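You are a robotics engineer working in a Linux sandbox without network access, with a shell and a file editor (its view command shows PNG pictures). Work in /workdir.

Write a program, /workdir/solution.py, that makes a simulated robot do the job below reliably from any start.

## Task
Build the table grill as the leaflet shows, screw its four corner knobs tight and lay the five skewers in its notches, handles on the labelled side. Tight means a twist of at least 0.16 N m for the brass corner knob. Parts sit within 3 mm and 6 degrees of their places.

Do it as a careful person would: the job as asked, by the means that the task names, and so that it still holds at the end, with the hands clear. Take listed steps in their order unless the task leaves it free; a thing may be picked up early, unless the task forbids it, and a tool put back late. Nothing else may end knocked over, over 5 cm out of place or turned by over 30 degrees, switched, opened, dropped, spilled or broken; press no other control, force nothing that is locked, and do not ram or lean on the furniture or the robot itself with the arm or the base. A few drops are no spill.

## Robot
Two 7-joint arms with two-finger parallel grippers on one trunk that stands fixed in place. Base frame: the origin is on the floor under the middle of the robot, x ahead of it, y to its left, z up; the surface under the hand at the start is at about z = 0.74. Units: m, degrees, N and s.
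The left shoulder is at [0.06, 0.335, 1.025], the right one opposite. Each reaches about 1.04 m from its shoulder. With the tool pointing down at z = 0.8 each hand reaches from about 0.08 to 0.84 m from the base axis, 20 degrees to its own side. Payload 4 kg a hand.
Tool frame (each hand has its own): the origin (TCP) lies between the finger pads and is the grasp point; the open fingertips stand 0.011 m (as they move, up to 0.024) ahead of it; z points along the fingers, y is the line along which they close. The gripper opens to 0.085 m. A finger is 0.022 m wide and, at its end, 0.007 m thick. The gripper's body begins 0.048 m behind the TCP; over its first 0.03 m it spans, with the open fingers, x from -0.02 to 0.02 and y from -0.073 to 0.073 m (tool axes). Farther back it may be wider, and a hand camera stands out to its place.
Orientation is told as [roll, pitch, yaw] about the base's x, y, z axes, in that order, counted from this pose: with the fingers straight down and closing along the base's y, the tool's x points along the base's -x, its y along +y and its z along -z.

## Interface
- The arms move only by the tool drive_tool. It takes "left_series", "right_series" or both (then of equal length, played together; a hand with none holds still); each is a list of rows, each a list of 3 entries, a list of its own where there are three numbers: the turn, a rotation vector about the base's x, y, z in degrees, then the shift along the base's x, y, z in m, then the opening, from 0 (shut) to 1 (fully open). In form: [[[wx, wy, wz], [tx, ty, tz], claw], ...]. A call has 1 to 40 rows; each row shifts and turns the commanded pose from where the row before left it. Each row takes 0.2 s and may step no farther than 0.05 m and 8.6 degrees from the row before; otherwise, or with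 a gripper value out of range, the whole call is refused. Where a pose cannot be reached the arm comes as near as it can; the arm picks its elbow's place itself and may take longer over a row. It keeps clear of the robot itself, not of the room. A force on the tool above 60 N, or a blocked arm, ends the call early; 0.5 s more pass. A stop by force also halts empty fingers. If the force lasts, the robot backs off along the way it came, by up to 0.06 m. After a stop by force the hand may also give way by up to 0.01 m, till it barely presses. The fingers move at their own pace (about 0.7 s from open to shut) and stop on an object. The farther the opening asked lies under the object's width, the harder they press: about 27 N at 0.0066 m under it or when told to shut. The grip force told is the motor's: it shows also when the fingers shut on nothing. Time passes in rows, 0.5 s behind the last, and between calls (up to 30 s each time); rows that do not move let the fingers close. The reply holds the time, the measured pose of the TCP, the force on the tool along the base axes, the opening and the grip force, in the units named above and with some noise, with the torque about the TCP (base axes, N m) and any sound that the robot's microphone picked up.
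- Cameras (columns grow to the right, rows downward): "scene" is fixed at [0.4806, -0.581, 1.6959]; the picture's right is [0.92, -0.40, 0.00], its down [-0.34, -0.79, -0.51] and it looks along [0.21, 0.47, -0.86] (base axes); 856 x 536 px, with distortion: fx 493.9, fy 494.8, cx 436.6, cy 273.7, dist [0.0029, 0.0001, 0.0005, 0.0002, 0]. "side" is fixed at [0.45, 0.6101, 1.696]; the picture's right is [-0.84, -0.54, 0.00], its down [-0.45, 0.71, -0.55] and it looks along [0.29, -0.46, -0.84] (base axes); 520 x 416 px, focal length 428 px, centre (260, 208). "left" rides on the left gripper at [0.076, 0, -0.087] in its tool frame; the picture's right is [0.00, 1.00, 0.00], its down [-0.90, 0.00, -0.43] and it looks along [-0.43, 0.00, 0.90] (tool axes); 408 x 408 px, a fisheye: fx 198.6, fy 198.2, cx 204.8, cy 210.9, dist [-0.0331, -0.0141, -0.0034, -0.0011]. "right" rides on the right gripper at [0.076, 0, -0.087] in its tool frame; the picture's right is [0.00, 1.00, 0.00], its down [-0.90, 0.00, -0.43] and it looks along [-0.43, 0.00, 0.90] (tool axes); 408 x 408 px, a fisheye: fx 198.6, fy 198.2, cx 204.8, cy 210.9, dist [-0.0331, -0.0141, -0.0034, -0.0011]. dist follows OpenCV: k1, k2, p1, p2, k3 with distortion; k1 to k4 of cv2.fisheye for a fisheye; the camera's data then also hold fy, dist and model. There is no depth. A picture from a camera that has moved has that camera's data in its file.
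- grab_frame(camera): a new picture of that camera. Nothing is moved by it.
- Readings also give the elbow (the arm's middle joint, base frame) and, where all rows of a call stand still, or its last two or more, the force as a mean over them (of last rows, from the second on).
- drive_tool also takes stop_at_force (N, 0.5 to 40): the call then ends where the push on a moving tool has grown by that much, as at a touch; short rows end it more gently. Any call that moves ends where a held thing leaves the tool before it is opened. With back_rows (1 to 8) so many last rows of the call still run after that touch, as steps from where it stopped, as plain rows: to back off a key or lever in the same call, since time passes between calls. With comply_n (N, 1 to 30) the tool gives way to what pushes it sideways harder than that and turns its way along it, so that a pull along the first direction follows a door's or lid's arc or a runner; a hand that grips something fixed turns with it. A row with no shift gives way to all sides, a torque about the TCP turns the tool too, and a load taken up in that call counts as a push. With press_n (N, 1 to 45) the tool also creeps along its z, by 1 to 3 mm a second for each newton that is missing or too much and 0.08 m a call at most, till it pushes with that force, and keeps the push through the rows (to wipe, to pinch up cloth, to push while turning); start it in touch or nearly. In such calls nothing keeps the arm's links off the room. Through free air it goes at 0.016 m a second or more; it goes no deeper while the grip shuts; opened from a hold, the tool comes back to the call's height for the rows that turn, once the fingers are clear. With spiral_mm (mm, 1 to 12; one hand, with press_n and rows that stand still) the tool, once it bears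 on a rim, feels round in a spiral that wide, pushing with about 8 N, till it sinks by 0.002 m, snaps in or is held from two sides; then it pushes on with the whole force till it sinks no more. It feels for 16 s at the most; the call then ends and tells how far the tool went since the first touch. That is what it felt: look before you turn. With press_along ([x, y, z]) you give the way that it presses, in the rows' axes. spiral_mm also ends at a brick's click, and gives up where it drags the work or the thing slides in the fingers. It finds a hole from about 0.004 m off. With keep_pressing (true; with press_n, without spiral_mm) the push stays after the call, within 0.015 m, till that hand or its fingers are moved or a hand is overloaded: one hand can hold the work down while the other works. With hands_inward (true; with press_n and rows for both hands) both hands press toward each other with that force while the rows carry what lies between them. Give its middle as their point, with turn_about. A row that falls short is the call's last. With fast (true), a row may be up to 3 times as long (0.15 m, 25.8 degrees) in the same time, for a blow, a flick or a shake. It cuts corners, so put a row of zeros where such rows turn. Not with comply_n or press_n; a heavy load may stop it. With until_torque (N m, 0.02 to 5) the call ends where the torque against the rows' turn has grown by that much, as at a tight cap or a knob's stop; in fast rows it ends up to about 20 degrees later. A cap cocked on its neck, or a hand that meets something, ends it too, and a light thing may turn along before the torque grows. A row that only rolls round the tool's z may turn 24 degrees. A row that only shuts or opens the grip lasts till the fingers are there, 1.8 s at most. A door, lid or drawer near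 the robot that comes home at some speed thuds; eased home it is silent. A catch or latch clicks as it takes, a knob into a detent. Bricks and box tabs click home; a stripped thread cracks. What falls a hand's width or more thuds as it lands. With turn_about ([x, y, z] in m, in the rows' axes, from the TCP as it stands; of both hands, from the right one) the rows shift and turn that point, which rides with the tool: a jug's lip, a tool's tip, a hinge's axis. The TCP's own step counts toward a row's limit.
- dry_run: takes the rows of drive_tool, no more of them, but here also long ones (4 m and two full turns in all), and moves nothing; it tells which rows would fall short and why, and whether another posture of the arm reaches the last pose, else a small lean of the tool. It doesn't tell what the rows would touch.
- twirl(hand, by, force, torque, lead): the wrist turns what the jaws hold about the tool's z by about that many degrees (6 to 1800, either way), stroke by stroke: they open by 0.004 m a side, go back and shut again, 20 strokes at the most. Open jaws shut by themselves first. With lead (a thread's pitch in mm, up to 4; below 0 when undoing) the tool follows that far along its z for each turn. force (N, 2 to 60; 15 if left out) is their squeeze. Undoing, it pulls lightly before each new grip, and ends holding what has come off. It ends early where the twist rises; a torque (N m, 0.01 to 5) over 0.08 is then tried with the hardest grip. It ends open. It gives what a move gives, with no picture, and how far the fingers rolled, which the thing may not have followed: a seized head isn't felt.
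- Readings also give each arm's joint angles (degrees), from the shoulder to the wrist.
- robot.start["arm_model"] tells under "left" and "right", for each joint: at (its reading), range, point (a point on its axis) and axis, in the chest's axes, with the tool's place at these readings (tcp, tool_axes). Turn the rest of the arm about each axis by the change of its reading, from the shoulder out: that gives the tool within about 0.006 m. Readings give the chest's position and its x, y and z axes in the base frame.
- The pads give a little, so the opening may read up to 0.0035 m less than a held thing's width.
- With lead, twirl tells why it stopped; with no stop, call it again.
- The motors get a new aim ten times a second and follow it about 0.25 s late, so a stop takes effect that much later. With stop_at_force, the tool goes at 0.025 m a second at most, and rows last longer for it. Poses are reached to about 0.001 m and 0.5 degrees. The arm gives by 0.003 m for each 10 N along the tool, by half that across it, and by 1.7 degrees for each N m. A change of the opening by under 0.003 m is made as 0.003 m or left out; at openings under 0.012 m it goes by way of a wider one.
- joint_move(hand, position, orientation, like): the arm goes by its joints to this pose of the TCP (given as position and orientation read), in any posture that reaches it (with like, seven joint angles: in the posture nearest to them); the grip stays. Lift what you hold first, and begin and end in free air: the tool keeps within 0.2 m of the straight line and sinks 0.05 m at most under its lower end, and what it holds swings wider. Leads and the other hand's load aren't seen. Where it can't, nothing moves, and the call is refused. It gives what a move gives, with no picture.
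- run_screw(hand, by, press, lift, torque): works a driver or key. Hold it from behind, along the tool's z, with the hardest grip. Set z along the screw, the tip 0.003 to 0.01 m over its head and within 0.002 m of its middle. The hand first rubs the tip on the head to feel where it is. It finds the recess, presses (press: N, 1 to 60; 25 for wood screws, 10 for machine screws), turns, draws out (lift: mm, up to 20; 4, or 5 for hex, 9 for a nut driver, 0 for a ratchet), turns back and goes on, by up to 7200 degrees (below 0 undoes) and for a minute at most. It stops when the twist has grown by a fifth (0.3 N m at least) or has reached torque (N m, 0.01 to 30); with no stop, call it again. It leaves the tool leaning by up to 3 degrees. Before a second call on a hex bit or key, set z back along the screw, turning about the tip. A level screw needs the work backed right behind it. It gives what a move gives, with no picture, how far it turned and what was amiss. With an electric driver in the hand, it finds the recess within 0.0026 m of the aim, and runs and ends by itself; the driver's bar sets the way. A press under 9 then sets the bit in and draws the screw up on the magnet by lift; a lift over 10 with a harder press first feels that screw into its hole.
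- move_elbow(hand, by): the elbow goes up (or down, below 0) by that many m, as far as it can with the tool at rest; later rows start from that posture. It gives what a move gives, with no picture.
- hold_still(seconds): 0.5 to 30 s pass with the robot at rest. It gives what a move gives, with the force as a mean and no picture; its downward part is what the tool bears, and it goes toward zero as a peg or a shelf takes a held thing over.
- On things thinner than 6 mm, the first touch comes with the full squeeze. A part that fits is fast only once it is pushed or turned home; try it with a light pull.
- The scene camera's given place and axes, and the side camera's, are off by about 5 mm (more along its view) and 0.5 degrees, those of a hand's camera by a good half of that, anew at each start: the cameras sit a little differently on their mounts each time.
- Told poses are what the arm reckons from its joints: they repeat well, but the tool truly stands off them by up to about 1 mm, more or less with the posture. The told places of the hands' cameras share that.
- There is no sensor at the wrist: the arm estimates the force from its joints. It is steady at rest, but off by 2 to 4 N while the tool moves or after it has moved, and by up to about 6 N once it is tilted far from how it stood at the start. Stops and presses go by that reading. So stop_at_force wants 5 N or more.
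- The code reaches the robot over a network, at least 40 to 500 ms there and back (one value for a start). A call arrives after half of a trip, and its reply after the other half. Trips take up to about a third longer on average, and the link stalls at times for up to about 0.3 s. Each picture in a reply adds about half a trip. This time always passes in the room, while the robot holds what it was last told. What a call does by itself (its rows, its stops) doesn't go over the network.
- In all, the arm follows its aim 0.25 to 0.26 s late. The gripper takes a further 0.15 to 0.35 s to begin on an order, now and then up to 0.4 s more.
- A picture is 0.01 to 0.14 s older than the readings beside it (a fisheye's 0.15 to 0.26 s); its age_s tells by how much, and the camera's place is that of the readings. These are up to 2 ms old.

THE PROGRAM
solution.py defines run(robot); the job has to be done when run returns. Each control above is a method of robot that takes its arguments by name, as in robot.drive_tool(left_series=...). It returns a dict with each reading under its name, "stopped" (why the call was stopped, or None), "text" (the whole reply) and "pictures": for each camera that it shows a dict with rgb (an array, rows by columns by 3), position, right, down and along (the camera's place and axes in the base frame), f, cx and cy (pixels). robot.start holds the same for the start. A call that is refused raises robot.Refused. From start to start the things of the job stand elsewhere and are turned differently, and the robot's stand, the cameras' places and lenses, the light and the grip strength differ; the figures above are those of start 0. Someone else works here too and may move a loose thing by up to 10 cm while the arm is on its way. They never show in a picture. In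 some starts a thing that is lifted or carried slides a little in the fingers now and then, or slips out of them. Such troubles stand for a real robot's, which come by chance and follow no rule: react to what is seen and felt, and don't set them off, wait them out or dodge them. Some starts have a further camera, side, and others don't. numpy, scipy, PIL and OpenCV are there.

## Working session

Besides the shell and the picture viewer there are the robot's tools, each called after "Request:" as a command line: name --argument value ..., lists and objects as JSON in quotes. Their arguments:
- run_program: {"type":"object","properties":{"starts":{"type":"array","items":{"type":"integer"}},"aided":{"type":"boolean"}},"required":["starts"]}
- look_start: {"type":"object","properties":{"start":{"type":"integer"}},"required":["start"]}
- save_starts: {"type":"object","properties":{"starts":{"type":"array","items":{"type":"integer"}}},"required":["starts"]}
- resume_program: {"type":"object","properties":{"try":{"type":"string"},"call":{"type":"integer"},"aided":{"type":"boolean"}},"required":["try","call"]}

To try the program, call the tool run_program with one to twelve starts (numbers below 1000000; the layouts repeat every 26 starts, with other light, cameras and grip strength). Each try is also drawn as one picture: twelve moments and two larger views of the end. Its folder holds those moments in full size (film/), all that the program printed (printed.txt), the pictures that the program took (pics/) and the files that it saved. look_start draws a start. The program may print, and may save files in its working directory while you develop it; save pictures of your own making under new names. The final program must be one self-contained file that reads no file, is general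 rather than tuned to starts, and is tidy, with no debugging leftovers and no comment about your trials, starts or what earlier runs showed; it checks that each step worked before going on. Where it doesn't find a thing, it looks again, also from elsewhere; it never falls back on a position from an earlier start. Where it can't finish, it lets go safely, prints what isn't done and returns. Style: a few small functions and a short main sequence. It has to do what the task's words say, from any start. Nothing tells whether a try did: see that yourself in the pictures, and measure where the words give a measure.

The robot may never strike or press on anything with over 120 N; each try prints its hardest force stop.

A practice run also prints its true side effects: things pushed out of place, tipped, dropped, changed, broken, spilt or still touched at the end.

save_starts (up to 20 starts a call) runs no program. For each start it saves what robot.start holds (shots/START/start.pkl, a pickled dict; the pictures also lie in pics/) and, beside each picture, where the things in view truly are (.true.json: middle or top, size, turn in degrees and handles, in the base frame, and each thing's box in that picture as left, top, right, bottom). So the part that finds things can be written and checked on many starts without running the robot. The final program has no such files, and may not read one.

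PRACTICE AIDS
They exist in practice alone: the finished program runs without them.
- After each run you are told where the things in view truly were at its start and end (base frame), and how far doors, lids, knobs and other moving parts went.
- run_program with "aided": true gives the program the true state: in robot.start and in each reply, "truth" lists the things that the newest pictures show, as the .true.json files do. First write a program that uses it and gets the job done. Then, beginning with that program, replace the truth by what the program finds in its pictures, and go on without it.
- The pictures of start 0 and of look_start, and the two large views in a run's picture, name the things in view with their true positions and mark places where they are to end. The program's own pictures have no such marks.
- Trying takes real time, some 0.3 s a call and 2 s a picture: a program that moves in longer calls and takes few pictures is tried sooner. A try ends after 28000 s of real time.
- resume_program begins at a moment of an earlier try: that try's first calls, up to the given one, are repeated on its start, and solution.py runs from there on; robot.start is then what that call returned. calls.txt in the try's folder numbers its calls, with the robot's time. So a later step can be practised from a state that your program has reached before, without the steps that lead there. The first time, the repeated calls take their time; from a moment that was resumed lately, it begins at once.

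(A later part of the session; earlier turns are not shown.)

```bash
cd /workdir && cat src/g_skills.py
```

```text
# ---------------------------------------------------------------- handling the parts

def lift_clear(shop, arm):
    """Lifts the load until it is free, and draws it out sideways from under whatever overhangs it."""
    solids, heights = solids_of(shop.besides(arm.load)), np.arange(0.004, 0.12, 0.004)[:, None] * Z
    poses = arm.pose + heights
    free = (solids.clearance(poses, arm.balls[-len(arm.load.kind.hull):]) > 0.002) & np.isfinite(arm.strain(poses))
    low = poses[free.argmax()]
    for out in low + np.vstack([0 * X] + [size * turn(Z, range(0, 360, 30)) @ X for size in (0.015, 0.03, 0.06, 0.1, 0.15)]):
        way = Pose.join([Pose(np.linspace(low.p, out.p, 10), low.R), out + heights[::2]])
        if np.isfinite(arm.strain(way[:14])).all() and not solids.bar(way, arm.balls, 0.006):
            break
    else:
        out = low
    if norm(out.p - low.p) > 0: note(0, 'drawn out', (out.p - low.p) * 1000)  #dev
    arm.move(low, out, out + Z * max(0.03 + arm.pose.p[2] - low.p[2], 0.004), step=0.005)


def pick(shop, plan, views):
    arm, thing, grasp = plan.arm, plan.thing, plan.grasp
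    shop.park(shop.other(arm))
    thing.pose, arm.opening = plan.start, grasp.opening
    shop.go(arm, (thing.pose @ grasp.pick).back(0.055))
    shop.refine(thing, views + [shop.look(arm)], 0.2)
    tool = thing.pose @ grasp.pick
    if np.abs((plan.start @ grasp.pick).twist_to(tool)).max() > 16:
        raise Trouble(f"the {thing.kind.name} lies otherwise than it seemed")
    arm.settle(tool.back(0.035))
    arm.move(tool, step=0.005, stop_at_force=6)
    short = tool.twist_to(arm.pose)
    if norm(short[:3]) > 4:
        raise Trouble(f"the fingers met something on the way to the {thing.kind.name}")
    arm.open_to(0)
    note(1, 'gap', arm.gap, 'short', short)  #dev
    if not max(0.4 * grasp.width, grasp.width - 0.005) < arm.gap < max(grasp.width + 0.004, grasp.opening - 0.016):
        raise Gone(thing)
    arm.load, arm.hold = thing, grasp.hold.nudged(short * IN_PADS)
    arm.grasp, arm.plan = grasp._replace(hold=arm.hold), plan


def let_go(arm):
    arm.load.pose = arm.pose @ arm.hold.inv()
    arm.load = None
    arm.open_to(arm.grasp.width + RELEASE)
    arm.move(arm.pose.back(0.04), step=0.015)


def lower(arm, pose, force=6):
    """Lowers the load to a pose or until it bears on something; tells how far above the pose it is then."""
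    tool = pose @ arm.hold
    arm.move(tool + -0.0015 * Z, step=0.005, stop_at_force=force)
    return arm.pose.p[2] - tool.p[2]


def put_down(shop, arm, pose):
    shop.go(arm, pose @ arm.hold + 0.025 * Z)
    lower(arm, pose)
    let_go(arm)


def shake_down(arm, start, end, size):
    """Lowers the load a little while it sways and twists by up to so many millimetres, to find a narrow gap."""
    reach = norm(arm.load.kind.corners[:, :2]).max() / MM
    t = np.linspace(0, 1, 25)
    sway = size * np.minimum(1, 6 * (1 - t))[:, None] * np.c_[0.7 * sin(720 * t), sin(1440 * t), 0 * t, 0 * t, 0 * t, 0 * t]
    sway[:, 5] = np.degrees(size * sin(1080 * t) / reach) * 0.7
    path = Pose(start.p + t[:, None] * (end.p - start.p), start.R).nudged(sway) @ arm.hold
    arm.drive(arm.rows(Pose.join([arm.pose, path]), 1))


class Fitting:
    """Brings a held part into its seat, guided by the cameras."""

    def __init__(self, shop, arm, seat):
        self.shop, self.arm, self.kind, self.cameras = shop, arm, arm.load.kind, [arm]
        self.seat = self.kind.like(seat, shop.pan.pose.inv() @ arm.plan.end)

    def above(self, height, aside=0 * X):
        return self.shop.pan.pose @ (self.seat + height * Z + aside)

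    def arrive(self, aside=0 * X):
        shop, arm = self.shop, self.arm
        pose = self.above(self.kind.hover, aside)
        shop.go(arm, pose @ arm.hold)
        if self.kind.watch is not None:
            watcher, arm.load.pose = shop.other(arm), pose
            watcher.opening = 0
            points = np.vstack([self.above(h * self.kind.hover) @ self.kind.landmarks for h in (1, 0.7)])
            shop.go_to_see(watcher, points, 4 * (1 - np.abs(SIGHTS @ arm.pose.R @ self.kind.watch)), arm.load)
            self.cameras.append(watcher)

    def observe(self, scale):
        self.arm.load.pose = self.arm.pose @ self.arm.hold.inv()
        views = [self.shop.look(camera) for camera in self.cameras]
        self.shop.register(views)
        self.shop.see_load(self.arm, views, scale)
        return self.arm.load.pose

    def line_up(self, height, within, aside=0 * X, scale=0.4):
        self.arm.settle(self.above(height, aside) @ self.arm.hold)
        for _ in range(3):
            pose = self.observe(scale)
            target = self.above(height, aside)
            off = norm(pose @ self.kind.corners - target @ self.kind.corners).max()
            note(1, 'line up', height, target.twist_to(pose))  #dev
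            self.arm.settle(target @ self.arm.hold)
            if off < within:
                return

    def grate(self):
        inward = -0.012 * np.sign(self.seat.p[1]) * Y
        self.arrive(inward)
        for size in (0, 1.0, 1.8):
            self.line_up(self.kind.hover, 0.002, inward, 1)
            self.arm.settle(self.above(0.009) @ self.arm.hold)
            if size:
                shake_down(self.arm, self.above(0.007), self.above(0.003), size)
            if lower(self.arm, self.above(0)) < 0.002:
                return True
        return False

    def wall(self):
        self.arrive()
        self.line_up(self.kind.hover, 0.003, scale=1)
        for size in (0.4, 0.9, 1.5, 2.5):
            self.line_up(0.075, 0.0016)
            shake_down(self.arm, self.above(0.0715), self.above(0.066), size)
            pose = self.observe(0.4)
            feet = (self.above(0).inv() @ pose @ (self.kind.corners[:8] * (1, 1, 0)))[:, 2]
            note(1, 'feet', feet[[0, -1]] * 1000, self.above(0.066).twist_to(pose), self.arm.read('force'))  #dev
            if feet.max() < 0.0685:
                self.arm.move(self.above(0.06) @ self.arm.hold, step=0.002)
                return any(lower(self.arm, self.above(0), 8) < 0.003 for _ in range(3))
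        return False

    def knob(self):
        self.arrive()
        for _ in range(2):
            self.line_up(self.kind.hover, 0.002, scale=1)
            height = lower(self.arm, self.above(0))
            note(1, 'knob height', height)  #dev
            if height > 0.0025:
                self.arm.drive(self.arm.rows(self.arm.pose[None], 2), press_n=10, spiral_mm=4, press_along=[0, 0, -1])
                height = self.arm.pose.p[2] - (self.above(0) @ self.arm.hold).p[2]
                note(1, 'knob height', height)  #dev
            if -0.005 < height < 0.0025:
                return True
            self.arm.move(self.arm.pose + (self.kind.hover - height) * Z, step=0.005)
        return False

    def skewer(self):
        self.arrive()
        self.line_up(self.kind.hover, 0.004, scale=1)
        self.line_up(0.02, 0.002)
        lower(self.arm, self.above(0.002))
        return True


FITTINGS = {GRATE: Fitting.grate, LONG_WALL: Fitting.wall, END_WALL: Fitting.wall, KNOB: Fitting.knob, SKEWER: Fitting.skewer}


def seated(shop, thing, seat):
    """Tells whether a thing, as last seen, is in a seat, and notes it. A knob may have sunk down its thread."""
    twists = (shop.pan.pose @ seat).twist_to(thing.pose @ thing.kind.same)
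    if thing.kind is KNOB:
        twists[:, 2] -= twists[:, 2].clip(-THREAD / MM, 0)
        twists *= (0.5, 0.5, 0.5, 0, 0, 0) if shop.turned[seat] else 1
    misfit = np.abs(twists / thing.kind.tolerance).max(1).min()
    if misfit < 10: note(0, 'misfit', thing.kind.name, '%.2f' % misfit)  #dev
    thing.seat = seat if misfit < 1 else None
    if misfit < 1:
        thing.pose = shop.pan.pose @ seat
    return misfit < 1


def fit(shop, arm, seat):
    """Puts the part in the hand into its seat, lets go and looks whether it is in."""
    thing = arm.load
    if not FITTINGS[thing.kind](Fitting(shop, arm, seat)):
        raise Trouble(f"the {thing.kind.name} did not go in")
    let_go(arm)
    views = [shop.look(shop.other(arm))] if thing.kind.watch is not None else []
    views += shop.inspect(arm, thing)
    shop.register(views)
    shop.refine(thing, views, 0.3)
    seated(shop, thing, seat)


def carry(shop, things, seat, aside=False):
    """Moves one of these things into a seat, or else aside; one that turns out to be in the seat is left there."""
    plan = plan_move(shop, things, shop.pan.pose @ seat, aside)
    thing, plan.arm.opening = plan.thing, 0
    thing.tries += 1
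    views = shop.inspect(plan.arm, thing)
    if norm(thing.pose.p - shop.pan.pose @ seat.p) < 0.02:
        shop.register(views)
    shop.refine(thing, views)
    if not seated(shop, thing, seat):
        plan = plan_move(shop, [thing], shop.pan.pose @ seat, aside)
        pick(shop, plan, views)
        lift_clear(shop, plan.arm)
        if plan.final:
            return fit(shop, plan.arm, seat)
        put_down(shop, plan.arm, plan.end)
        thing.tries -= 2 - aside


def set_aside(shop, thing):
    room = plan_room(shop, thing)[1]
    if room is not shop.pan.pose:
        slide_pan(shop, room)
    carry(shop, [thing], min(thing.kind.seats, key=lambda seat: norm(shop.pan.pose @ seat.p - thing.pose.p)), True)


def slide_pan(shop, goal):
    """Slides the pan over the table with a hand on each of its near posts."""
    grips = {arm: hand_down((-0.0618, 0.127 * arm.side, 0.108), -90 * arm.side) for arm in shop.arms}
    shop.park(shop.arms[1])
    for arm, grip in grips.items():
        arm.opening = 0.04
        shop.go(arm, shop.pan.pose @ grip + 0.06 * Z)
    shop.register([shop.look(arm) for arm in shop.arms])
    for arm, grip in grips.items():
        if arm.move(shop.pan.pose @ grip, step=0.005, stop_at_force=8):
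            raise Trouble("the fingers met something on the way to a post")
    for arm in shop.arms:
        arm.open_to(0)
    way = shop.pan.pose.nudged(np.linspace(0, 1, 30)[:, None] * shop.pan.pose.twist_to(goal))
    arm.call("drive_tool", **{f"{arm.name}_series": arm.rows(way @ grip, 1) for arm, grip in grips.items()})
    left, right = (arm.pose @ grip.inv() for arm, grip in grips.items())
    shop.place_pan(levelled(left.nudged(left.twist_to(right) / 2)))
    for arm in shop.arms:
        arm.open_to(0.04)
        arm.move(arm.pose.back(0.06), step=0.015, rest=1)
    shop.register([shop.look(arm) for arm in shop.arms])


def plan_strokes(shop, knob):
    """The arm, the tool's pose on a knob's head, and how far it can roll to each side of that pose."""
    solids, options = solids_of(shop.besides(knob)), []
    lean, toward, flip = grid(range(0, 25, 2), range(0, 360, 10), (0, 180)).T
    tools = hand_down(knob.pose @ (0.013 * Z), toward + flip, lean, toward).back(tip_reach(0.024) - 0.006)
    for arm, half in itertools.product(shop.arms, (120, 84, 60, 48, 36)):
        rolls = spun(Z, np.linspace(-half, half, 9))
        cost = arm.strain(tools[:, None] @ rolls).max(1) + lean * sin(min(half, 90)) / 3 + 120 / half
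        cost += min(knob.tries, 3) * shop.random.random(len(cost))
        options += [(cost[i], arm, tools[i], half, rolls) for i in np.argsort(cost)[:10] if np.isfinite(cost[i])]
    for _, arm, tool, half, rolls in sorted(options, key=lambda option: option[0]):
        if solids.clearance(tool @ rolls + -THREAD * Z, hand_balls(KNOB_PLAY)).min() > 0:
            return arm, tool, half
    raise Trouble("no way to turn the knob")


def run_down(arm, tool, half, strokes):
    """Turns a loose knob by some strokes, each begun by rolling back with open fingers."""
    def roll(degrees, opening):
        return [[(0 * X).tolist(), [0, 0, 0], opening / OPEN]] + [[(degrees * tool.z).tolist(), [0, 0, 0], opening / OPEN]] * (half // 12)

    arm.settle(tool @ spun(Z, half))
    arm.opening = 0
    arm.drive((roll(-24, KNOB_PLAY) + roll(24, 0)) * strokes, fast=True)
    note(1, 'strokes', '%.4f' % arm.gap, np.round(arm.read('ft_torque'), 2).tolist(), arm.read('force'), knob_truth(arm))  #dev
    gripped = 0.02 < arm.gap < 0.029
    arm.open_to(KNOB_PLAY)
    return gripped


def take_off(shop, knob):
    """Lifts a knob off its stud, unless it has taken the thread."""
    plan = plan_move(shop, [knob], knob.pose)
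    pick(shop, plan, [])
    if plan.arm.move(plan.arm.pose + 0.02 * Z, step=0.005, stop_at_force=8):
        return let_go(plan.arm)
    shop.turned[knob.seat], knob.seat = 0, None


def tighten(shop, seat):
    """Screws down a knob that sits on its stud: quickly while it must be loose, then feeling for the twist."""
    knob, full = shop.occupant(seat), 360 * THREAD / PITCH
    arm, top, half = plan_strokes(shop, knob)
    note(0, 'tighten', arm.name, half, '%.0f' % angle(top.z, -Z))  #dev
    knob.tries += 1
    shop.park(shop.other(arm))
    arm.opening = KNOB_PLAY
    shop.go(arm, top @ spun(Z, half) + 0.03 * Z)
    if arm.move(top @ spun(Z, half), step=0.005, stop_at_force=6) and arm.pose.p[2] > top.p[2] + 0.004:
        raise Gone(knob)
    while strokes := int(min(full - 400 - shop.turned[seat], 400) // (2 * half)):
        if not run_down(arm, top + -THREAD * shop.turned[seat] / full * Z, half, strokes):
            raise Gone(shop.pan if shop.turned[seat] else knob)
        shop.turned[seat] += 2 * half * strokes
    arm.move(top @ spun(Z, -min(half, 45)) + -THREAD * shop.turned[seat] / full * Z, rest=1)
    reply = arm.call("twirl", hand=arm.name, by=1200, force=15, torque=TIGHT, lead=PITCH / MM)
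    note(0, 'twirl', shop.turned[seat], arm.state['stopped'], arm.state.get('fingers rolled'), knob_truth(arm))  #dev
    arm.open_to(KNOB_PLAY)
    arm.move(arm.pose + 0.04 * Z, step=0.015)
    if "rose" not in str(reply["stopped"]):
        take_off(shop, knob)
        raise Trouble("the knob did not get tight")
    shop.tight.add(seat)


def install(shop, kind, seat):
    """Makes the next move toward having a part in this seat."""
    shop.started = True
    for arm in shop.arms:
        if arm.load is not None:
            return fit(shop, arm, seat) if arm.plan.final else put_back(shop, arm)
    loose = shop.loose(kind)
    in_seat = [thing for thing in loose if norm(thing.middle - shop.pan.pose @ seat @ kind.spot) < kind.hover + 0.01]
    if not loose:
        return shop.search_around(shop.pan.pose.p)
    if not in_seat:
        shop.pan_goal = plan_slide(shop, kind, seat)
        slide = norm(shop.pan.pose.twist_to(shop.pan_goal) * (1, 1, 1, 2, 2, 2)) > 9
        for thing in itertools.chain(shut_in(shop, kind), blockers(shop, shop.pan_goal) if slide else ()):
            return set_aside(shop, thing)
        if slide:
            return slide_pan(shop, shop.pan_goal)
    carry(shop, in_seat or loose, seat)


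def last_look(shop):
    """Makes sure that the knobs are down and that the skewers still lie in their notches."""
    shop.checked = True
    for arm in shop.arms:
        things = [thing for thing in shop.things if thing.kind in (KNOB, SKEWER) and thing.seat.p[1] * arm.side >= 0]
        shop.park(shop.other(arm))
        arm.opening = 0
        views = shop.views_of(arm, np.vstack([thing.pose @ thing.kind.landmarks[::4] for thing in things]), 3)
        shop.register(views)
        for thing in things:
            seat = thing.seat
            thing.pose += -THREAD * Z * (thing.kind is KNOB)
            shop.refine(thing, views, 0.3)
            if thing.pose.p[2] > (shop.pan.pose @ seat).p[2] - THREAD / 2:
                shop.tight.discard(seat)
            seated(shop, thing, seat)


def put_back(shop, arm):
    """Puts the load down on the table, if it can be put there as it is held."""
    thing = arm.load
    held = np.array([grasp is arm.plan.grasp for grasp in thing.kind.grasps])
    options = [efforts(arm, thing.kind, rest, solids_of(shop.besides(thing)), False, held) for rest in free_rests(shop, thing, 40)]
    cost, poses = min(options, key=lambda option: option[0].min())
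    if np.isfinite(cost.min()):
        put_down(shop, arm, poses[held.argmax()])


def recover(shop):
    """After a trouble: gets the hands clear and empty, and looks for what has gone astray."""
    for arm in shop.arms:
        if arm.load is not None:
            lift_clear(shop, arm)
            put_back(shop, arm)
        elif shop.obstacles(arm).gaps(arm.pose, arm.balls).min(initial=1) < 0.02 or arm.gap > 0.001 and arm.opening == 0:
            arm.open_to(min(max(arm.opening, arm.gap + RELEASE * (arm.gap > 0.001)), OPEN))
            arm.move(arm.pose.back(0.04), step=0.015)
    while shop.lost:
        shop.search_around(shop.lost.pop())


def undone(shop):
    """The steps that are left, by name and in their order."""
    steps = {} if shop.oriented else {"finding the parts": shop.get_bearings}
    for kind in PARTS:
        for number, seat in enumerate(kind.seats, 1):
            if shop.occupant(seat) is None:
                steps[f"fitting {kind.name} {number}"] = functools.partial(install, shop, kind, seat)
            if kind is KNOB and seat not in shop.tight:
                steps[f"tightening knob {number}"] = functools.partial(tighten, shop, seat)
    if not shop.checked:
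        steps["the last look"] = functools.partial(last_look, shop)
    return steps


def withdraw(shop):
    """Puts back what is still held and takes the hands away."""
    for arm in shop.arms:
        with contextlib.suppress(Trouble):
            if arm.load is not None:
                put_down(shop, arm, arm.plan.start)
            shop.park(arm)


def run(robot):
    shop, tries, troubled = Shop(robot), collections.Counter(), False
    start_notes(shop)  #dev
    while steps := undone(shop):
        name = next(iter(steps))
        tries[name] += 1
        if tries[name] > 24:
            break
        try:
            recover(shop) if troubled else steps[name]()
            troubled = False
        except Trouble as trouble:
            print(f"While {name}: {trouble}.")
            troubled = True
            if isinstance(trouble, Gone):
                shop.forget(trouble.args[0])
    withdraw(shop)
    print(f"Not done: {', '.join(steps)}." if steps else "The grill is built, its knobs are tight and the skewers lie in it.")
```

```bash
cd /workdir && cat src/c_vision.py; cat dev/x20.py; cat dev/lg.py
```

```text
# ---------------------------------------------------------------- seeing

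class View:
    """A picture of a hand's fisheye, with the layers of evidence that models are fitted to."""

    def __init__(self, picture, arm, others):
        self.rgb, self.arm = picture["rgb"], arm
        axes = np.transpose([picture["right"], picture["down"], picture["along"]])
        self.told = Pose(picture["position"], turn(rotvec(axes)))
        self.focal, self.centre = vec(picture["f"], picture["fy"]), vec(picture["cx"], picture["cy"])
        self.lens = [*picture["dist"][::-1], 1]
        self.size, self.correction, self.cache = len(self.rgb), Pose(), None
        self.open = np.zeros(self.rgb.shape[:2], np.uint8)
        cv2.circle(self.open, self.centre.astype(int).tolist(), int(0.975 * picture["f"]), 1, -1)
        own = finger_balls(arm.gap)
        self.blank(self.open, self.told @ MOUNT.inv() @ own[:, :3], own[:, 3] * 1.3 + 0.001)
        self.blank(self.open, others[:, :3], others[:, 3] * 1.2)

    @property
    def camera(self):
        return self.correction @ (self.told + self.arm.bias) @ self.arm.eye

    def pixels(self, q):
        """Where points that are given in the camera's frame show."""
        r = np.sqrt(q[..., 0] ** 2 + q[..., 1] ** 2) + 1e-9
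        theta = np.minimum(np.arctan2(r, q[..., 2]), 1.5)
        return q[..., :2] * (theta * np.polyval(self.lens, theta * theta) / r)[..., None] * self.focal + self.centre

    def project(self, points):
        return self.pixels(self.camera.inv() @ points)

    def index(self, pixels):
        whole = np.clip(pixels + 0.5, 0, self.size - 1).astype(int)
        return whole[..., 1] * self.size + whole[..., 0]

    def sees(self, points):
        return self.open.take(self.index(self.project(points))) > 0

    def blank(self, layer, centres, radii):
        q = self.camera.inv() @ centres
        for pixel, radius, depth in zip(self.pixels(q), self.focal[0] * radii / norm(q), unit(q)[:, 2]):
            if depth > 0.1:
                cv2.circle(layer, pixel.round().astype(int).tolist(), int(radius + 1), 0, -1)

    @property
    def layers(self):
        """For each colour how well the pixels have it, then how dark they are and which way their edges run."""
        if self.cache is None:
            rgb = cv2.GaussianBlur(self.rgb / self.arm.white, None, 0.6).astype(np.float32)
            scale = rgb.max(2) + 0.05
            features = np.dstack([(rgb[..., 0] - rgb[..., 1]) / scale, (rgb[..., 1] - rgb[..., 2]) / scale, rgb.mean(2)])
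            odds = np.array([(1 + (((features - mean) / spread) ** 2).sum(2) / 8) ** -5 for mean, spread in COLOURS.values()])
            slopes = cv2.Sobel(np.log(rgb + 0.1), -1, 1, 0) + 1j * cv2.Sobel(np.log(rgb + 0.1), -1, 0, 1)
            edge = (slopes ** 2).mean(2) / ((np.abs(slopes) ** 2).mean(2) + 0.08)
            odds /= odds.sum(0)
            stack = [*(1.7 * odds - 0.7), 1.7 * (odds[LAYER["wood"]] + odds[LAYER["handle"]]) - 0.7]
            stack += [0.7 - 1.7 * odds[LAYER["red"]], np.clip(2 - 4 * features[..., 2], -1, 1)]
            stack += [cv2.GaussianBlur(-part, None, 1.0) for part in (edge.real, edge.imag)] + [self.open]
            self.cache = (np.array(stack) * self.open * 127).astype(np.int8)
        return self.cache

    def unexplained(self, colour, things):
        """The layers, blank where these things may show that colour."""
        free = self.open.copy()
        for thing in things:
            if colour in (thing.kind.colour, *thing.kind.mimics):
                self.blank(free, thing.pose @ thing.kind.cover[:, :3], thing.kind.cover[:, 3])
        return self.layers * free.view(np.int8)

    def patches(self, patches, poses, layers):
        """For each pose and patch: how large it shows, how well it has its colour, and whether it is in the picture."""
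        poses = self.camera.inv() @ poses
        q = poses @ (patches[:, :3] * MM)
        at = self.index(self.pixels(q))
        facing = np.maximum(-dot(unit(q), patches[:, 3:6] @ np.swapaxes(poses.R, -1, -2)), 0)
        facing *= dot(q, q).reshape(-1, len(patches)).mean(0) / dot(q, q)
        return facing / 127, layers.take(at + patches[:, 6].astype(int) * self.size ** 2), layers[LAYER["open"]].take(at)

    def agreement(self, kind, poses, layers, screens=None):
        """For each pose, how many square millimetres of the picture speak for it, and the most that could."""
        def in_sight(points):
            return 1 if screens is None else ~screens.hide(poses @ points, self.camera.p)

        facing, coloured, shown = self.patches(kind.patches, poses, layers)
        facing *= in_sight(kind.patches[:, :3] * MM)
        score, full, seen = dot(facing, coloured), dot(facing, shown), self.camera.inv() @ poses
        if kind.line_width:
            pixels = self.pixels(seen @ kind.line_points)
            way = unit(self.pixels(seen @ (kind.line_points + 1e-4 * kind.line_steps)) - pixels)
            at, length = self.index(pixels), kind.line_width * norm(kind.line_steps) * in_sight(kind.line_points + MM * Z)
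            runs = (layers[LAYER["along"]].take(at) * (way[..., 0] ** 2 - way[..., 1] ** 2)
                    + layers[LAYER["askew"]].take(at) * 2 * way[..., 0] * way[..., 1])
            score, full = score + runs @ length / 127, full + 0.6 * layers[LAYER["open"]].take(at) @ length / 127
        return score, full


class Edges:
    """A model's edge points in one view: how a twist moves them across themselves, and the picture's slope there."""
    steps = np.arange(-10, 10.01, 0.25)

    def __init__(self, view, kind, pose, solids):
        points, a, b = np.moveaxis(kind.edges, 1, 0)
        eye = pose.inv() @ view.camera.p
        faces_a, faces_b = dot(eye - points, a) > 0, dot(eye - points, b) > 0
        keep = view.sees(pose @ points) & ((faces_a != faces_b) | (faces_a & (dot(a, b) < 0.7) & (not kind.outline_only)))
        keep[keep] = ~kind.edge_solids.hide(points[keep], eye)
        keep[keep] = ~solids.hide(pose @ points[keep], view.camera.p)
        points, way = points[keep], unit(np.cross(a, b)[keep])
        pixels = view.project(pose @ points)
        along = unit(view.project(pose @ (points + 1e-4 * way)) - pixels)
        across = along[:, ::-1] * (1, -1)
        lines = pixels[:, None] + self.steps[:, None] * across[:, None]
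        image = (view.rgb / view.arm.white) @ kind.channel
        profile = sum(map_coordinates(image, (lines + k * along[:, None]).T[::-1], order=1).T for k in (-1, 0, 1)) / 3
        self.slope = np.pad(np.abs(profile[:, 6:] - profile[:, :-6]), ((0, 0), (3, 3)))
        per_mm = np.stack([dot(view.project(pose @ (points + 1e-5 * e)) - pixels, across) * 100 for e in np.eye(3)], 1)
        self.moves = np.hstack([per_mm, np.cross(points, per_mm) * np.radians(1) / MM])
        self.sway = -twists_about(pose.inv() @ view.camera).T

    def fit(self, twists):
        """How much slope lies under the edges after each of these twists."""
        every = np.arange(0, len(self.slope), 1 + len(self.slope) // 300)
        at = np.clip((twists @ self.moves[every].T - self.steps[0]) * 4 + 0.5, 0, len(self.steps) - 1).astype(int)
        return np.sqrt(np.minimum(self.slope[every], 0.3))[np.arange(len(every)), at].sum(-1)

    def match(self, twist):
        """For each point, the way to the edge that is nearest after a twist, and how much that edge counts."""
        before, peak, after = self.slope[:, :-2], self.slope[:, 1:-1], self.slope[:, 2:]
        miss = self.steps[1:-1] - (self.moves @ twist)[:, None]
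        merit = (peak > after) * (peak >= before) * np.sqrt(peak) * np.exp(-miss ** 2 / 2)
        best = np.arange(len(merit)), merit.argmax(1)
        offset = self.steps[best[1] + 1] + (0.125 * (before - after) / (before + after - 2 * peak - 1e-9))[best].clip(-0.2, 0.2)
        return offset, np.minimum(peak[best] / 0.12, 1) ** 2 * np.maximum(1 - (miss[best] / 1.6) ** 2, 0) ** 2

    def pull(self, twist, wobble):
        """Normal equations for the twist onto the nearest edges, weakened by what the arm's reckoning may be off by."""
        offset, weight = self.match(twist)
        H, b, A = self.moves.T * weight @ self.moves, self.moves.T @ (weight * offset), self.sway * wobble
        soften = np.linalg.inv(np.eye(6) + H @ A @ A.T)
        return soften @ H, soften @ b


WOBBLE = vec(0.4, 0.4, 0.4, 0.08, 0.08, 0.08)


def consensus(edges, scatter):
    """The twist that puts most edge points on edges, by a search that narrows down on its best trials."""
    random = np.random.default_rng(0)
    best, whiten = np.zeros((1, 6)), np.linalg.inv(scatter)
    for _ in range(8):
        trials = np.vstack([best, best[random.integers(len(best), size=400)] + random.normal(size=(400, len(scatter))) @ scatter])
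        merit = sum(e.fit(trials) for e in edges) * (1 - 0.002 * norm(trials @ whiten) ** 2)
        best = trials[np.argsort(-merit)[:12]]
        scatter = (best - best.mean(0)) * 0.2
    return best[0]


def fit_edges(kind, pose, views, solids, spread, wobble=WOBBLE, about=Pose()):
    """The pose near the given one at which the edges match."""
    start, scatter = pose, (spread[:, None] + 0.01) * twists_about(about)
    stiffness = np.linalg.inv(scatter.T @ scatter)
    for scale in (1, 0.3):
        edges = [Edges(view, kind, pose, solids) for view in views]
        twist = consensus(edges, scatter * scale)
        for _ in range(4):
            H, b = map(sum, zip(*[e.pull(twist, wobble) for e in edges]))
            twist = np.linalg.solve(H + stiffness, b + stiffness @ pose.twist_to(start))
        pose = pose.nudged(twist)
    return pose


def edge_share(kind, pose, views, solids):
    """How many of a model's edge points lie on edges in the pictures; it tends to a middling share where few show."""
    weights = np.concatenate([Edges(view, kind, pose, solids).match(np.zeros(6))[1] for view in views])
    return (weights.sum() + 4) / (len(weights) + 10)


def calibrate(arm, pose, views, solids):
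    """Finds how an arm's camera sits on its mount, and gives the pan's pose as that arm reckons it."""
    stiffness = np.diag(vec(9, 9, 0.5, 0.05, 0.05, 3, 3, 3, 3, 0.3, 0.3, 0.3) ** -2)
    for scale in (4, 1.5, 0.5):
        prior = stiffness @ np.concatenate([pose.twist_to(levelled(pose)), arm.eye.twist_to(Pose())])
        edges = [Edges(view, PAN, pose, solids) for view in views]
        links = [np.hstack([np.eye(6), e.sway]) for e in edges]
        twists = [consensus([e], scale * np.diag((1, 1, 1, 0.1, 0.1, 0.25))) for e in edges]
        for _ in range(4):
            pulls = [e.pull(twist, WOBBLE) for e, twist in zip(edges, twists)]
            H, b = sum(A.T @ p[0] @ A for A, p in zip(links, pulls)), sum(A.T @ p[1] for A, p in zip(links, pulls))
            change = np.linalg.solve(H + stiffness, b + prior)
            twists = [A @ change for A in links]
        pose, arm.eye = pose.nudged(change[:6]), arm.eye.nudged(change[6:])
    return pose


def levelled(pose):
    return Pose((*pose.p[:2], TABLE), turn(Z, np.degrees(np.arctan2(pose.x[1], pose.x[0]))))


def table_colour(views):
    points = grid(np.arange(0.55, 1, 0.02), np.arange(-0.5, 0.5, 0.02), [TABLE])
    rgb = np.vstack([v.rgb.reshape(-1, 3)[v.index(v.project(points[v.sees(points)]))] for v in views]) + 1.0
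    tint = np.log(rgb / rgb.mean(1, keepdims=True))
    return np.median(rgb[norm(tint - np.median(tint, axis=0)) < 0.06], axis=0)


LIKELY, SURE = 0.5, 0.85     # merits


class Evidence:
    """Some views in which one kind of thing is looked for, leaving out what other things account for."""

    def __init__(self, kind, views, others):
        self.kind, self.views, self.solids = kind, views, solids_of(others)
        self.layers = {view: view.unexplained(kind.colour, others) for view in views}
        self.rivals = solids_of([thing for thing in others if thing.kind is kind])

    def focus(self, point, count=5):
        """Keeps to the nearest of the views that show a point."""
        points = point + np.vstack([np.eye(2, 3), -np.eye(2, 3)]) * self.kind.spot_size * MM / 2
        hidden = {v: (~v.sees(points) | self.solids.hide(points, v.camera.p)).mean() for v in self.layers}
        ranked = sorted(hidden, key=lambda v: norm(v.camera.p - point) + hidden[v] / 2)
        self.views = ([v for v in ranked if hidden[v] < 0.7] or ranked)[:count]
        return self

    def tally(self, poses, screens=None):
        return map(sum, zip(*[view.agreement(self.kind, poses, self.layers[view], screens) for view in self.views]))

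    def scores(self, poses):
        score, full = self.tally(poses)
        height = (poses @ self.kind.corners)[..., 2].min(-1) - TABLE
        unlikely = 30 * np.maximum(-height, 0) + 8 * np.clip(height, 0, 0.003) + np.clip(height, 0, 0.08)
        return score - self.kind.loose * unlikely * full

    def share(self, pose, unseen=0.0):
        """How much of what could speak for a pose does so; it tends to a given value where little is to be seen."""
        (score, full), vague = self.tally(pose, self.solids), 0.1 * len(self.views) * self.kind.mean_size
        return (score + unseen * vague) / (full + vague)

    def merit(self, pose, unseen=0.0):
        """How well edges and colours bear out a pose: about 1 for a thing that is there, under a half for none."""
        if self.kind is PAN:
            return 2 * self.share(pose)
        return edge_share(self.kind, pose, self.views, self.solids) + 0.5 * self.share(pose, unseen)

    def credit(self, pose):
        """The merit of a pose, less what speaks against it: floating in the air, or having the place of another."""
        if self.rivals.distances(pose @ self.kind.spot).min() < 0:
            return 0.0
        gap = 0 if self.kind is PAN else self.solids.gaps(pose, self.kind.hull).min(initial=1)
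        return self.focus(pose @ self.kind.spot).merit(pose) - 30 * max(gap - 0.006, 0)

    def best_twin(self, pose):
        """Of the poses that have one outline, the one that bears the marks in their places and rests on something."""
        kind, merits = self.kind, []
        if len(kind.twins) == 1:
            return pose
        for twin in pose @ kind.twins:
            points, solids = twin @ (kind.marks[:, :3] * MM), Solids.join([self.solids, kind.edge_solids.at(twin)])
            merit = 0
            for view in self.views:
                facing, coloured, _ = view.patches(kind.marks, twin, view.layers)
                merit += (facing * coloured) @ ~solids.hide(points, view.camera.p) / norm(kind.marks[:, 3:6]).sum()
            gap = self.solids.distances(points).min()
            hovers = np.clip(gap, 0.003, 0.013) * (kind is END_WALL and abs(twin.z[2]) < 0.95)
            merits.append(merit + 100 * min(gap + 0.004, 0) - 40 * hovers + 0.1 * twin.z[2])
        return pose @ kind.twins[np.argmax(merits)]

    def refit(self, expected, spread, about, wobble=WOBBLE, others=()):
        """The best of the fits that begin at an expected pose, at where the colours lead from it, and at others."""
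        starts = [(expected, 0), (self.climb(expected[None], spread, about=about), 0.04), *others]
        fits = [fit_edges(self.kind, start, self.views, self.solids, spread + 0.3 * (spread > 0), wobble, about) for start, _ in starts]
        merits = [self.merit(fit) - handicap for fit, (_, handicap) in zip(fits, starts)]
        if others: note(2, 'merits', self.kind.name, np.argmax(merits), ' '.join('%.2f' % m for m in (merits if len(merits) < 12 else merits[:4] + [max(merits[4:28]), max(merits[28:])])))  #dev
        return fits[np.argmax(merits)]

    def sharpened(self, pose, scale=0.5, guesses=()):
        """A roughly known pose made precise, and turned the right way round."""
        kind = self.kind
        return self.best_twin(self.refit(pose, scale * kind.spread, Pose(kind.spot), others=[*kind.lookalikes(pose), *guesses]))

    def trial(self, starts, spread=None, rounds=16):
        """A pose that the colours lead to from some starts, set right by the edges."""
        kind, pose = self.kind, self.climb(starts, spread, rounds)
        return pose if kind is PAN else fit_edges(kind, pose, self.views, self.solids, kind.spread / 2, about=Pose(kind.spot))

    def blobs(self, places, count):
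        """The free points of a level grid, at the kind's heights, where most views show its colour."""
        kind, step = self.kind, norm(places[0, 1] - places[0, 0])
        points = np.array([places + Z * height * MM for height in kind.heights])
        votes = voters = 0
        for view, layers in self.layers.items():
            at, weight = view.index(view.project(points)), (0.35 / norm(points - view.camera.p)) ** 3
            votes, voters = votes + weight * layers[LAYER[kind.colour]].take(at), voters + weight * layers[LAYER["open"]].take(at)
        share = np.array([cv2.GaussianBlur(level, None, kind.spot_size * MM / step / 3) for level in votes / (voters + 127)])
        found = []
        while len(found) < count and share.max() > -0.3:
            point = points.reshape(-1, 3)[share.argmax()]
            share[norm((points - point)[..., :2]) < 0.012 + kind.spot_size * MM / 2] = -1
            if self.solids.distances(point).min(initial=0) > -0.01:
                found.append(point)
        return found

    def climb(self, starts, spread=None, rounds=16, about=None):
        """A random search from the best of some starts, by twists along the axes of a frame on the thing."""
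        random, about = np.random.default_rng(0), Pose(self.kind.spot) if about is None else about
        poses, scores = starts, self.scores(starts)
        for i in range(rounds):
            best = poses[np.argsort(-scores)[:max(1, 8 - i)]] @ about
            twists = random.normal(size=(len(best), 160 // len(best), 6)) * 0.85 ** i
            twists *= (random.random(twists.shape) < 0.6) * (np.arange(twists.shape[1]) > 0)[:, None]
            trials = best[:, None].nudged(twists * (self.kind.spread if spread is None else spread)) @ about.inv()
            scores = self.scores(trials)
            poses, scores = trials[np.arange(len(best)), scores.argmax(1)], scores.max(1)
        return poses[0]

    def search(self, blob):
        """The best pose of the kind around a blob."""
        kind = self.kind
        self.focus(blob)
        turns = Pose.join([spun(Z, kind.yaws) @ tilt for tilt in kind.tilts])
        shifts = [0 * X] if kind.spot_size < 30 else grid((-0.02, 0, 0.02), (-0.02, 0, 0.02), [0])
        return self.trial(Pose.join([turns @ Pose(-kind.spot) + blob + shift for shift in shifts]))


class Thing:
    def __init__(self, kind, pose):
        self.kind, self.pose = kind, pose
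        self.seat = None     # the place in the grill that it has taken
        self.tries = 0       # how often it has been gone for

    @property
    def middle(self):
        return self.pose @ self.kind.spot

    @property
    def solids(self):
        return self.kind.solids.at(self.pose)


def solids_of(things):
    return Solids.join([Solids(Pose([-Z]), np.zeros((1, 3)))] + [thing.solids for thing in things])


def level_grid(frame, xs, ys, step=0.005):
    xs, ys = np.arange(*xs, step), np.arange(*ys, step)
    return (frame @ grid(xs, ys, [0])).reshape(len(xs), len(ys), 3)


def discover(kind, views, known, places, count, guesses=()):
    """Up to so many new things of a kind, the clearest first; guesses are poses that are tried before all others."""
    evidence, found, tried = Evidence(kind, views, known), [], []
    trials = [evidence.focus(pose @ kind.spot).trial(pose[None], 0.2 * kind.spread, 8) for pose in guesses]
    while len(found) < count:
        credits = [evidence.credit(pose) for pose in trials]
        if max(credits, default=0) < SURE:
            blobs = [b for b in evidence.blobs(places, count - len(found) + 2) if all(norm(b - old) > 0.01 for old in tried)]
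            tried, trials = tried + blobs, trials + [evidence.search(blob) for blob in blobs]
            credits = [evidence.credit(pose) for pose in trials]
        note(2, kind.name, ' '.join('%.2f' % c for c in np.sort(credits)[::-1][:7]))  #dev
        if max(credits, default=0) < LIKELY:
            break
        best = trials.pop(np.argmax(credits))
        found.append(Thing(kind, best if kind is PAN else evidence.focus(best @ kind.spot).sharpened(best)))
        evidence = Evidence(kind, views, known + found)
    return found

def short_text(r):
    return ' | '.join(l for l in r['text'].split('\n') if not l.startswith(('left_', 'right_', 'chest', 'time')))[:600]
def knob_truth(arm, p):
    arm.call('grab_frame', camera=arm.name)
    l = [t for t in arm.state.get('truth', []) if 'knob' in t['name'] and norm(t['centre'] - p) < 0.04]
    return [(t['centre'], t['yaw'], t['tilt']) for t in l]
def approach(shop, knob, lean=None):
    allowed = True if lean is None else np.array([abs(angle(g.hold.z, -Z) - lean) < 1 for g in KNOB.grasps])
    options = [(arm, efforts(shop, arm, knob, shop.pan.pose @ knob.seat, True, allowed)) for arm in shop.arms]
    plan = min((cheapest(knob, arm, effort, effort, True) for arm, effort in options), key=lambda plan: plan.cost)
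    arm, tool = plan.arm, plan.start @ plan.grasp.hold
    note(0, 'approach', arm.name, plan.cost, angle(tool.z, -Z))
    shop.park(shop.other(arm))
    arm.opening = plan.grasp.opening
    shop.go(arm, tool.back(0.035))
    arm.settle(tool.back(0.03))
    arm.move(tool, step=0.005, stop_at_force=6)
    return arm, tool
def tw(arm, tool, p, **k):
    r = arm.call('twirl', hand=arm.name, lead=1.0, **k)
    note(0, 'twirl', k, 'off', (arm.pose.p - tool.p) * 1000, tool.twist_to(arm.pose)[3:], 'gap %.4f' % arm.gap, arm.read('joint angles'), short_text(r), knob_truth(arm, p))
    return r
def leave(arm):
    arm.open_to(0.038); arm.move(arm.pose.back(0.04), step=0.015)
def by_twirl(shop, knob, lean=None, by=720, more=(), n=6):
    arm, tool = approach(shop, knob, lean)
    for _ in range(n):
        if tw(arm, tool, knob.middle, by=by, force=15, torque=0.2)['stopped']: break
    for t in more:
        tw(arm, tool, knob.middle, by=90, force=15, torque=t)
    leave(arm)
def arc(tool, centre, a, b, size):
    t = np.linspace(a, b, int(abs(b - a) / size) + 2)[1:]
    return spun(Z, t, centre) @ tool + np.outer(t - a, Z) * MM / 360 * (b < a)
def by_strokes(shop, knob, lean=None, half=45, fast_turns=3, tq=0.15):
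    arm, tool = approach(shop, knob, lean)
    centre, at, total, hits = knob.pose.p, 0, 0, 0
    while total < 360 * 7.2 and hits < 2:
        base = tool + -Z * MM * total / 360
        arm.opening = 0.034
        arm.drive(arm.rows(arm.pose[None], 1) * (total > 0) + arm.rows(Pose.join([arm.pose, arc(base, centre, at, half, 22)]), 1), fast=True)
        arm.open_to(0)
        g, t0 = arm.gap, arm.read('ft_torque')
        fast = total < 360 * fast_turns
        stopped = arm.drive(arm.rows(Pose.join([arm.pose, arc(base, centre, half, -half, 22 if fast else 8)])), **({'fast': True} if fast else {'until_torque': tq}))
        at = rotvec(arm.pose.R @ base.R.T)[2]
        total += half - at
        hits = hits + 1 if stopped else 0
        note(0, 'stroke %.0f tot %.0f gap %.4f %.4f' % (half - at, total, g, arm.gap), t0, arm.read('ft_torque'), arm.read('force'), short_text(arm.state) if stopped else '', knob_truth(arm, centre) if total % 360 < 2 * half or stopped else '')
    arm.open_to(0.034)
    arm.move(*arc(base, centre, at, 0, 8), rest=1)
    for _ in range(2):
        tw(arm, tool, knob.middle, by=40, force=15, torque=0.2)
    leave(arm)
def run(robot):
    shop = Shop(robot)
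    start_notes(shop)
    key = min(KEYS, key=lambda k: norm(vec(*KEYS[k]) - robot.start['left_position']))
    shop.get_bearings()
    def knob(i, f, *a, **k):
        t = install(shop, KNOB, KNOB.seats[i])
        try: f(shop, t, *a, **k)
        except Trouble as e:
            print('trouble', e); free_hands(shop, e)
    if key == 0:
        knob(2, by_twirl, 0, more=(0.2,)); knob(3, by_twirl, 0, more=(0.3, 0.45, 0.7, 1.0, 1.5))
    if key == 1:
        knob(0, by_twirl, 10, by=180, n=14); knob(1, by_twirl, 16, by=90, n=8)
    if key == 4:
        knob(0, by_strokes, 16); knob(1, by_strokes, 16, half=30, tq=0.2)
    if key == 11:
        knob(2, by_strokes, 0, half=60); knob(3, by_strokes, 0, half=60, tq=0.25)
    if key in (7, 18):
        for kind in (LONG_WALL, SKEWER):
            for seat in kind.seats:
                install(shop, kind, seat)
    for arm in shop.arms:
        shop.park(arm)
import sys,re
run=sys.argv[1]; t0=float(sys.argv[2]) if len(sys.argv)>2 else 0; t1=float(sys.argv[3]) if len(sys.argv)>3 else 1e9
last=None; n=0
def nums(s): return [float(x) for x in re.findall(r'-?\d+\.?\d*',s)]
for l in open(f'/workdir/runs/{run}/log.txt'):
    m=re.match(r'\s*(\d+) c\s*(\d+) (p\d+) (\s*)(.*)',l)
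    if not m: continue
    t,c,p,ind,text=m.groups(); level=len(ind)//2
    if not t0<=float(t)<=t1: continue
    show=level==0
    if text.startswith('misfit'): show=float(text.split()[-1])>0.6
    if text.startswith('slid'): v=nums(text); show=max(map(abs,v[:6]))>2.5 or v[6]<0.8
    if 'err [' in text:
        e=nums(text.split('err [')[1].split(']')[0]); show=max(map(abs,e))>(5 if text.startswith('found') else 2.2)
    if text.startswith('gap'): v=nums(text); show=max(map(abs,v[1:]))>1.6 or v[0]<0.001
    if text.startswith('knob height'): show=abs(nums(text)[0])>0.0015
    if text.startswith('elbow'): show=True
    if text.startswith('plan') and last and last.startswith('plan') and text.split()[:3]==last.split()[:3]: show=False
    if show:
        text=re.sub(r' +',' ',text)[:150]
        if text==last: n+=1; continue
        if n: print(f'   x{n+1}'); n=0
        print(t,p,text); last=text
```

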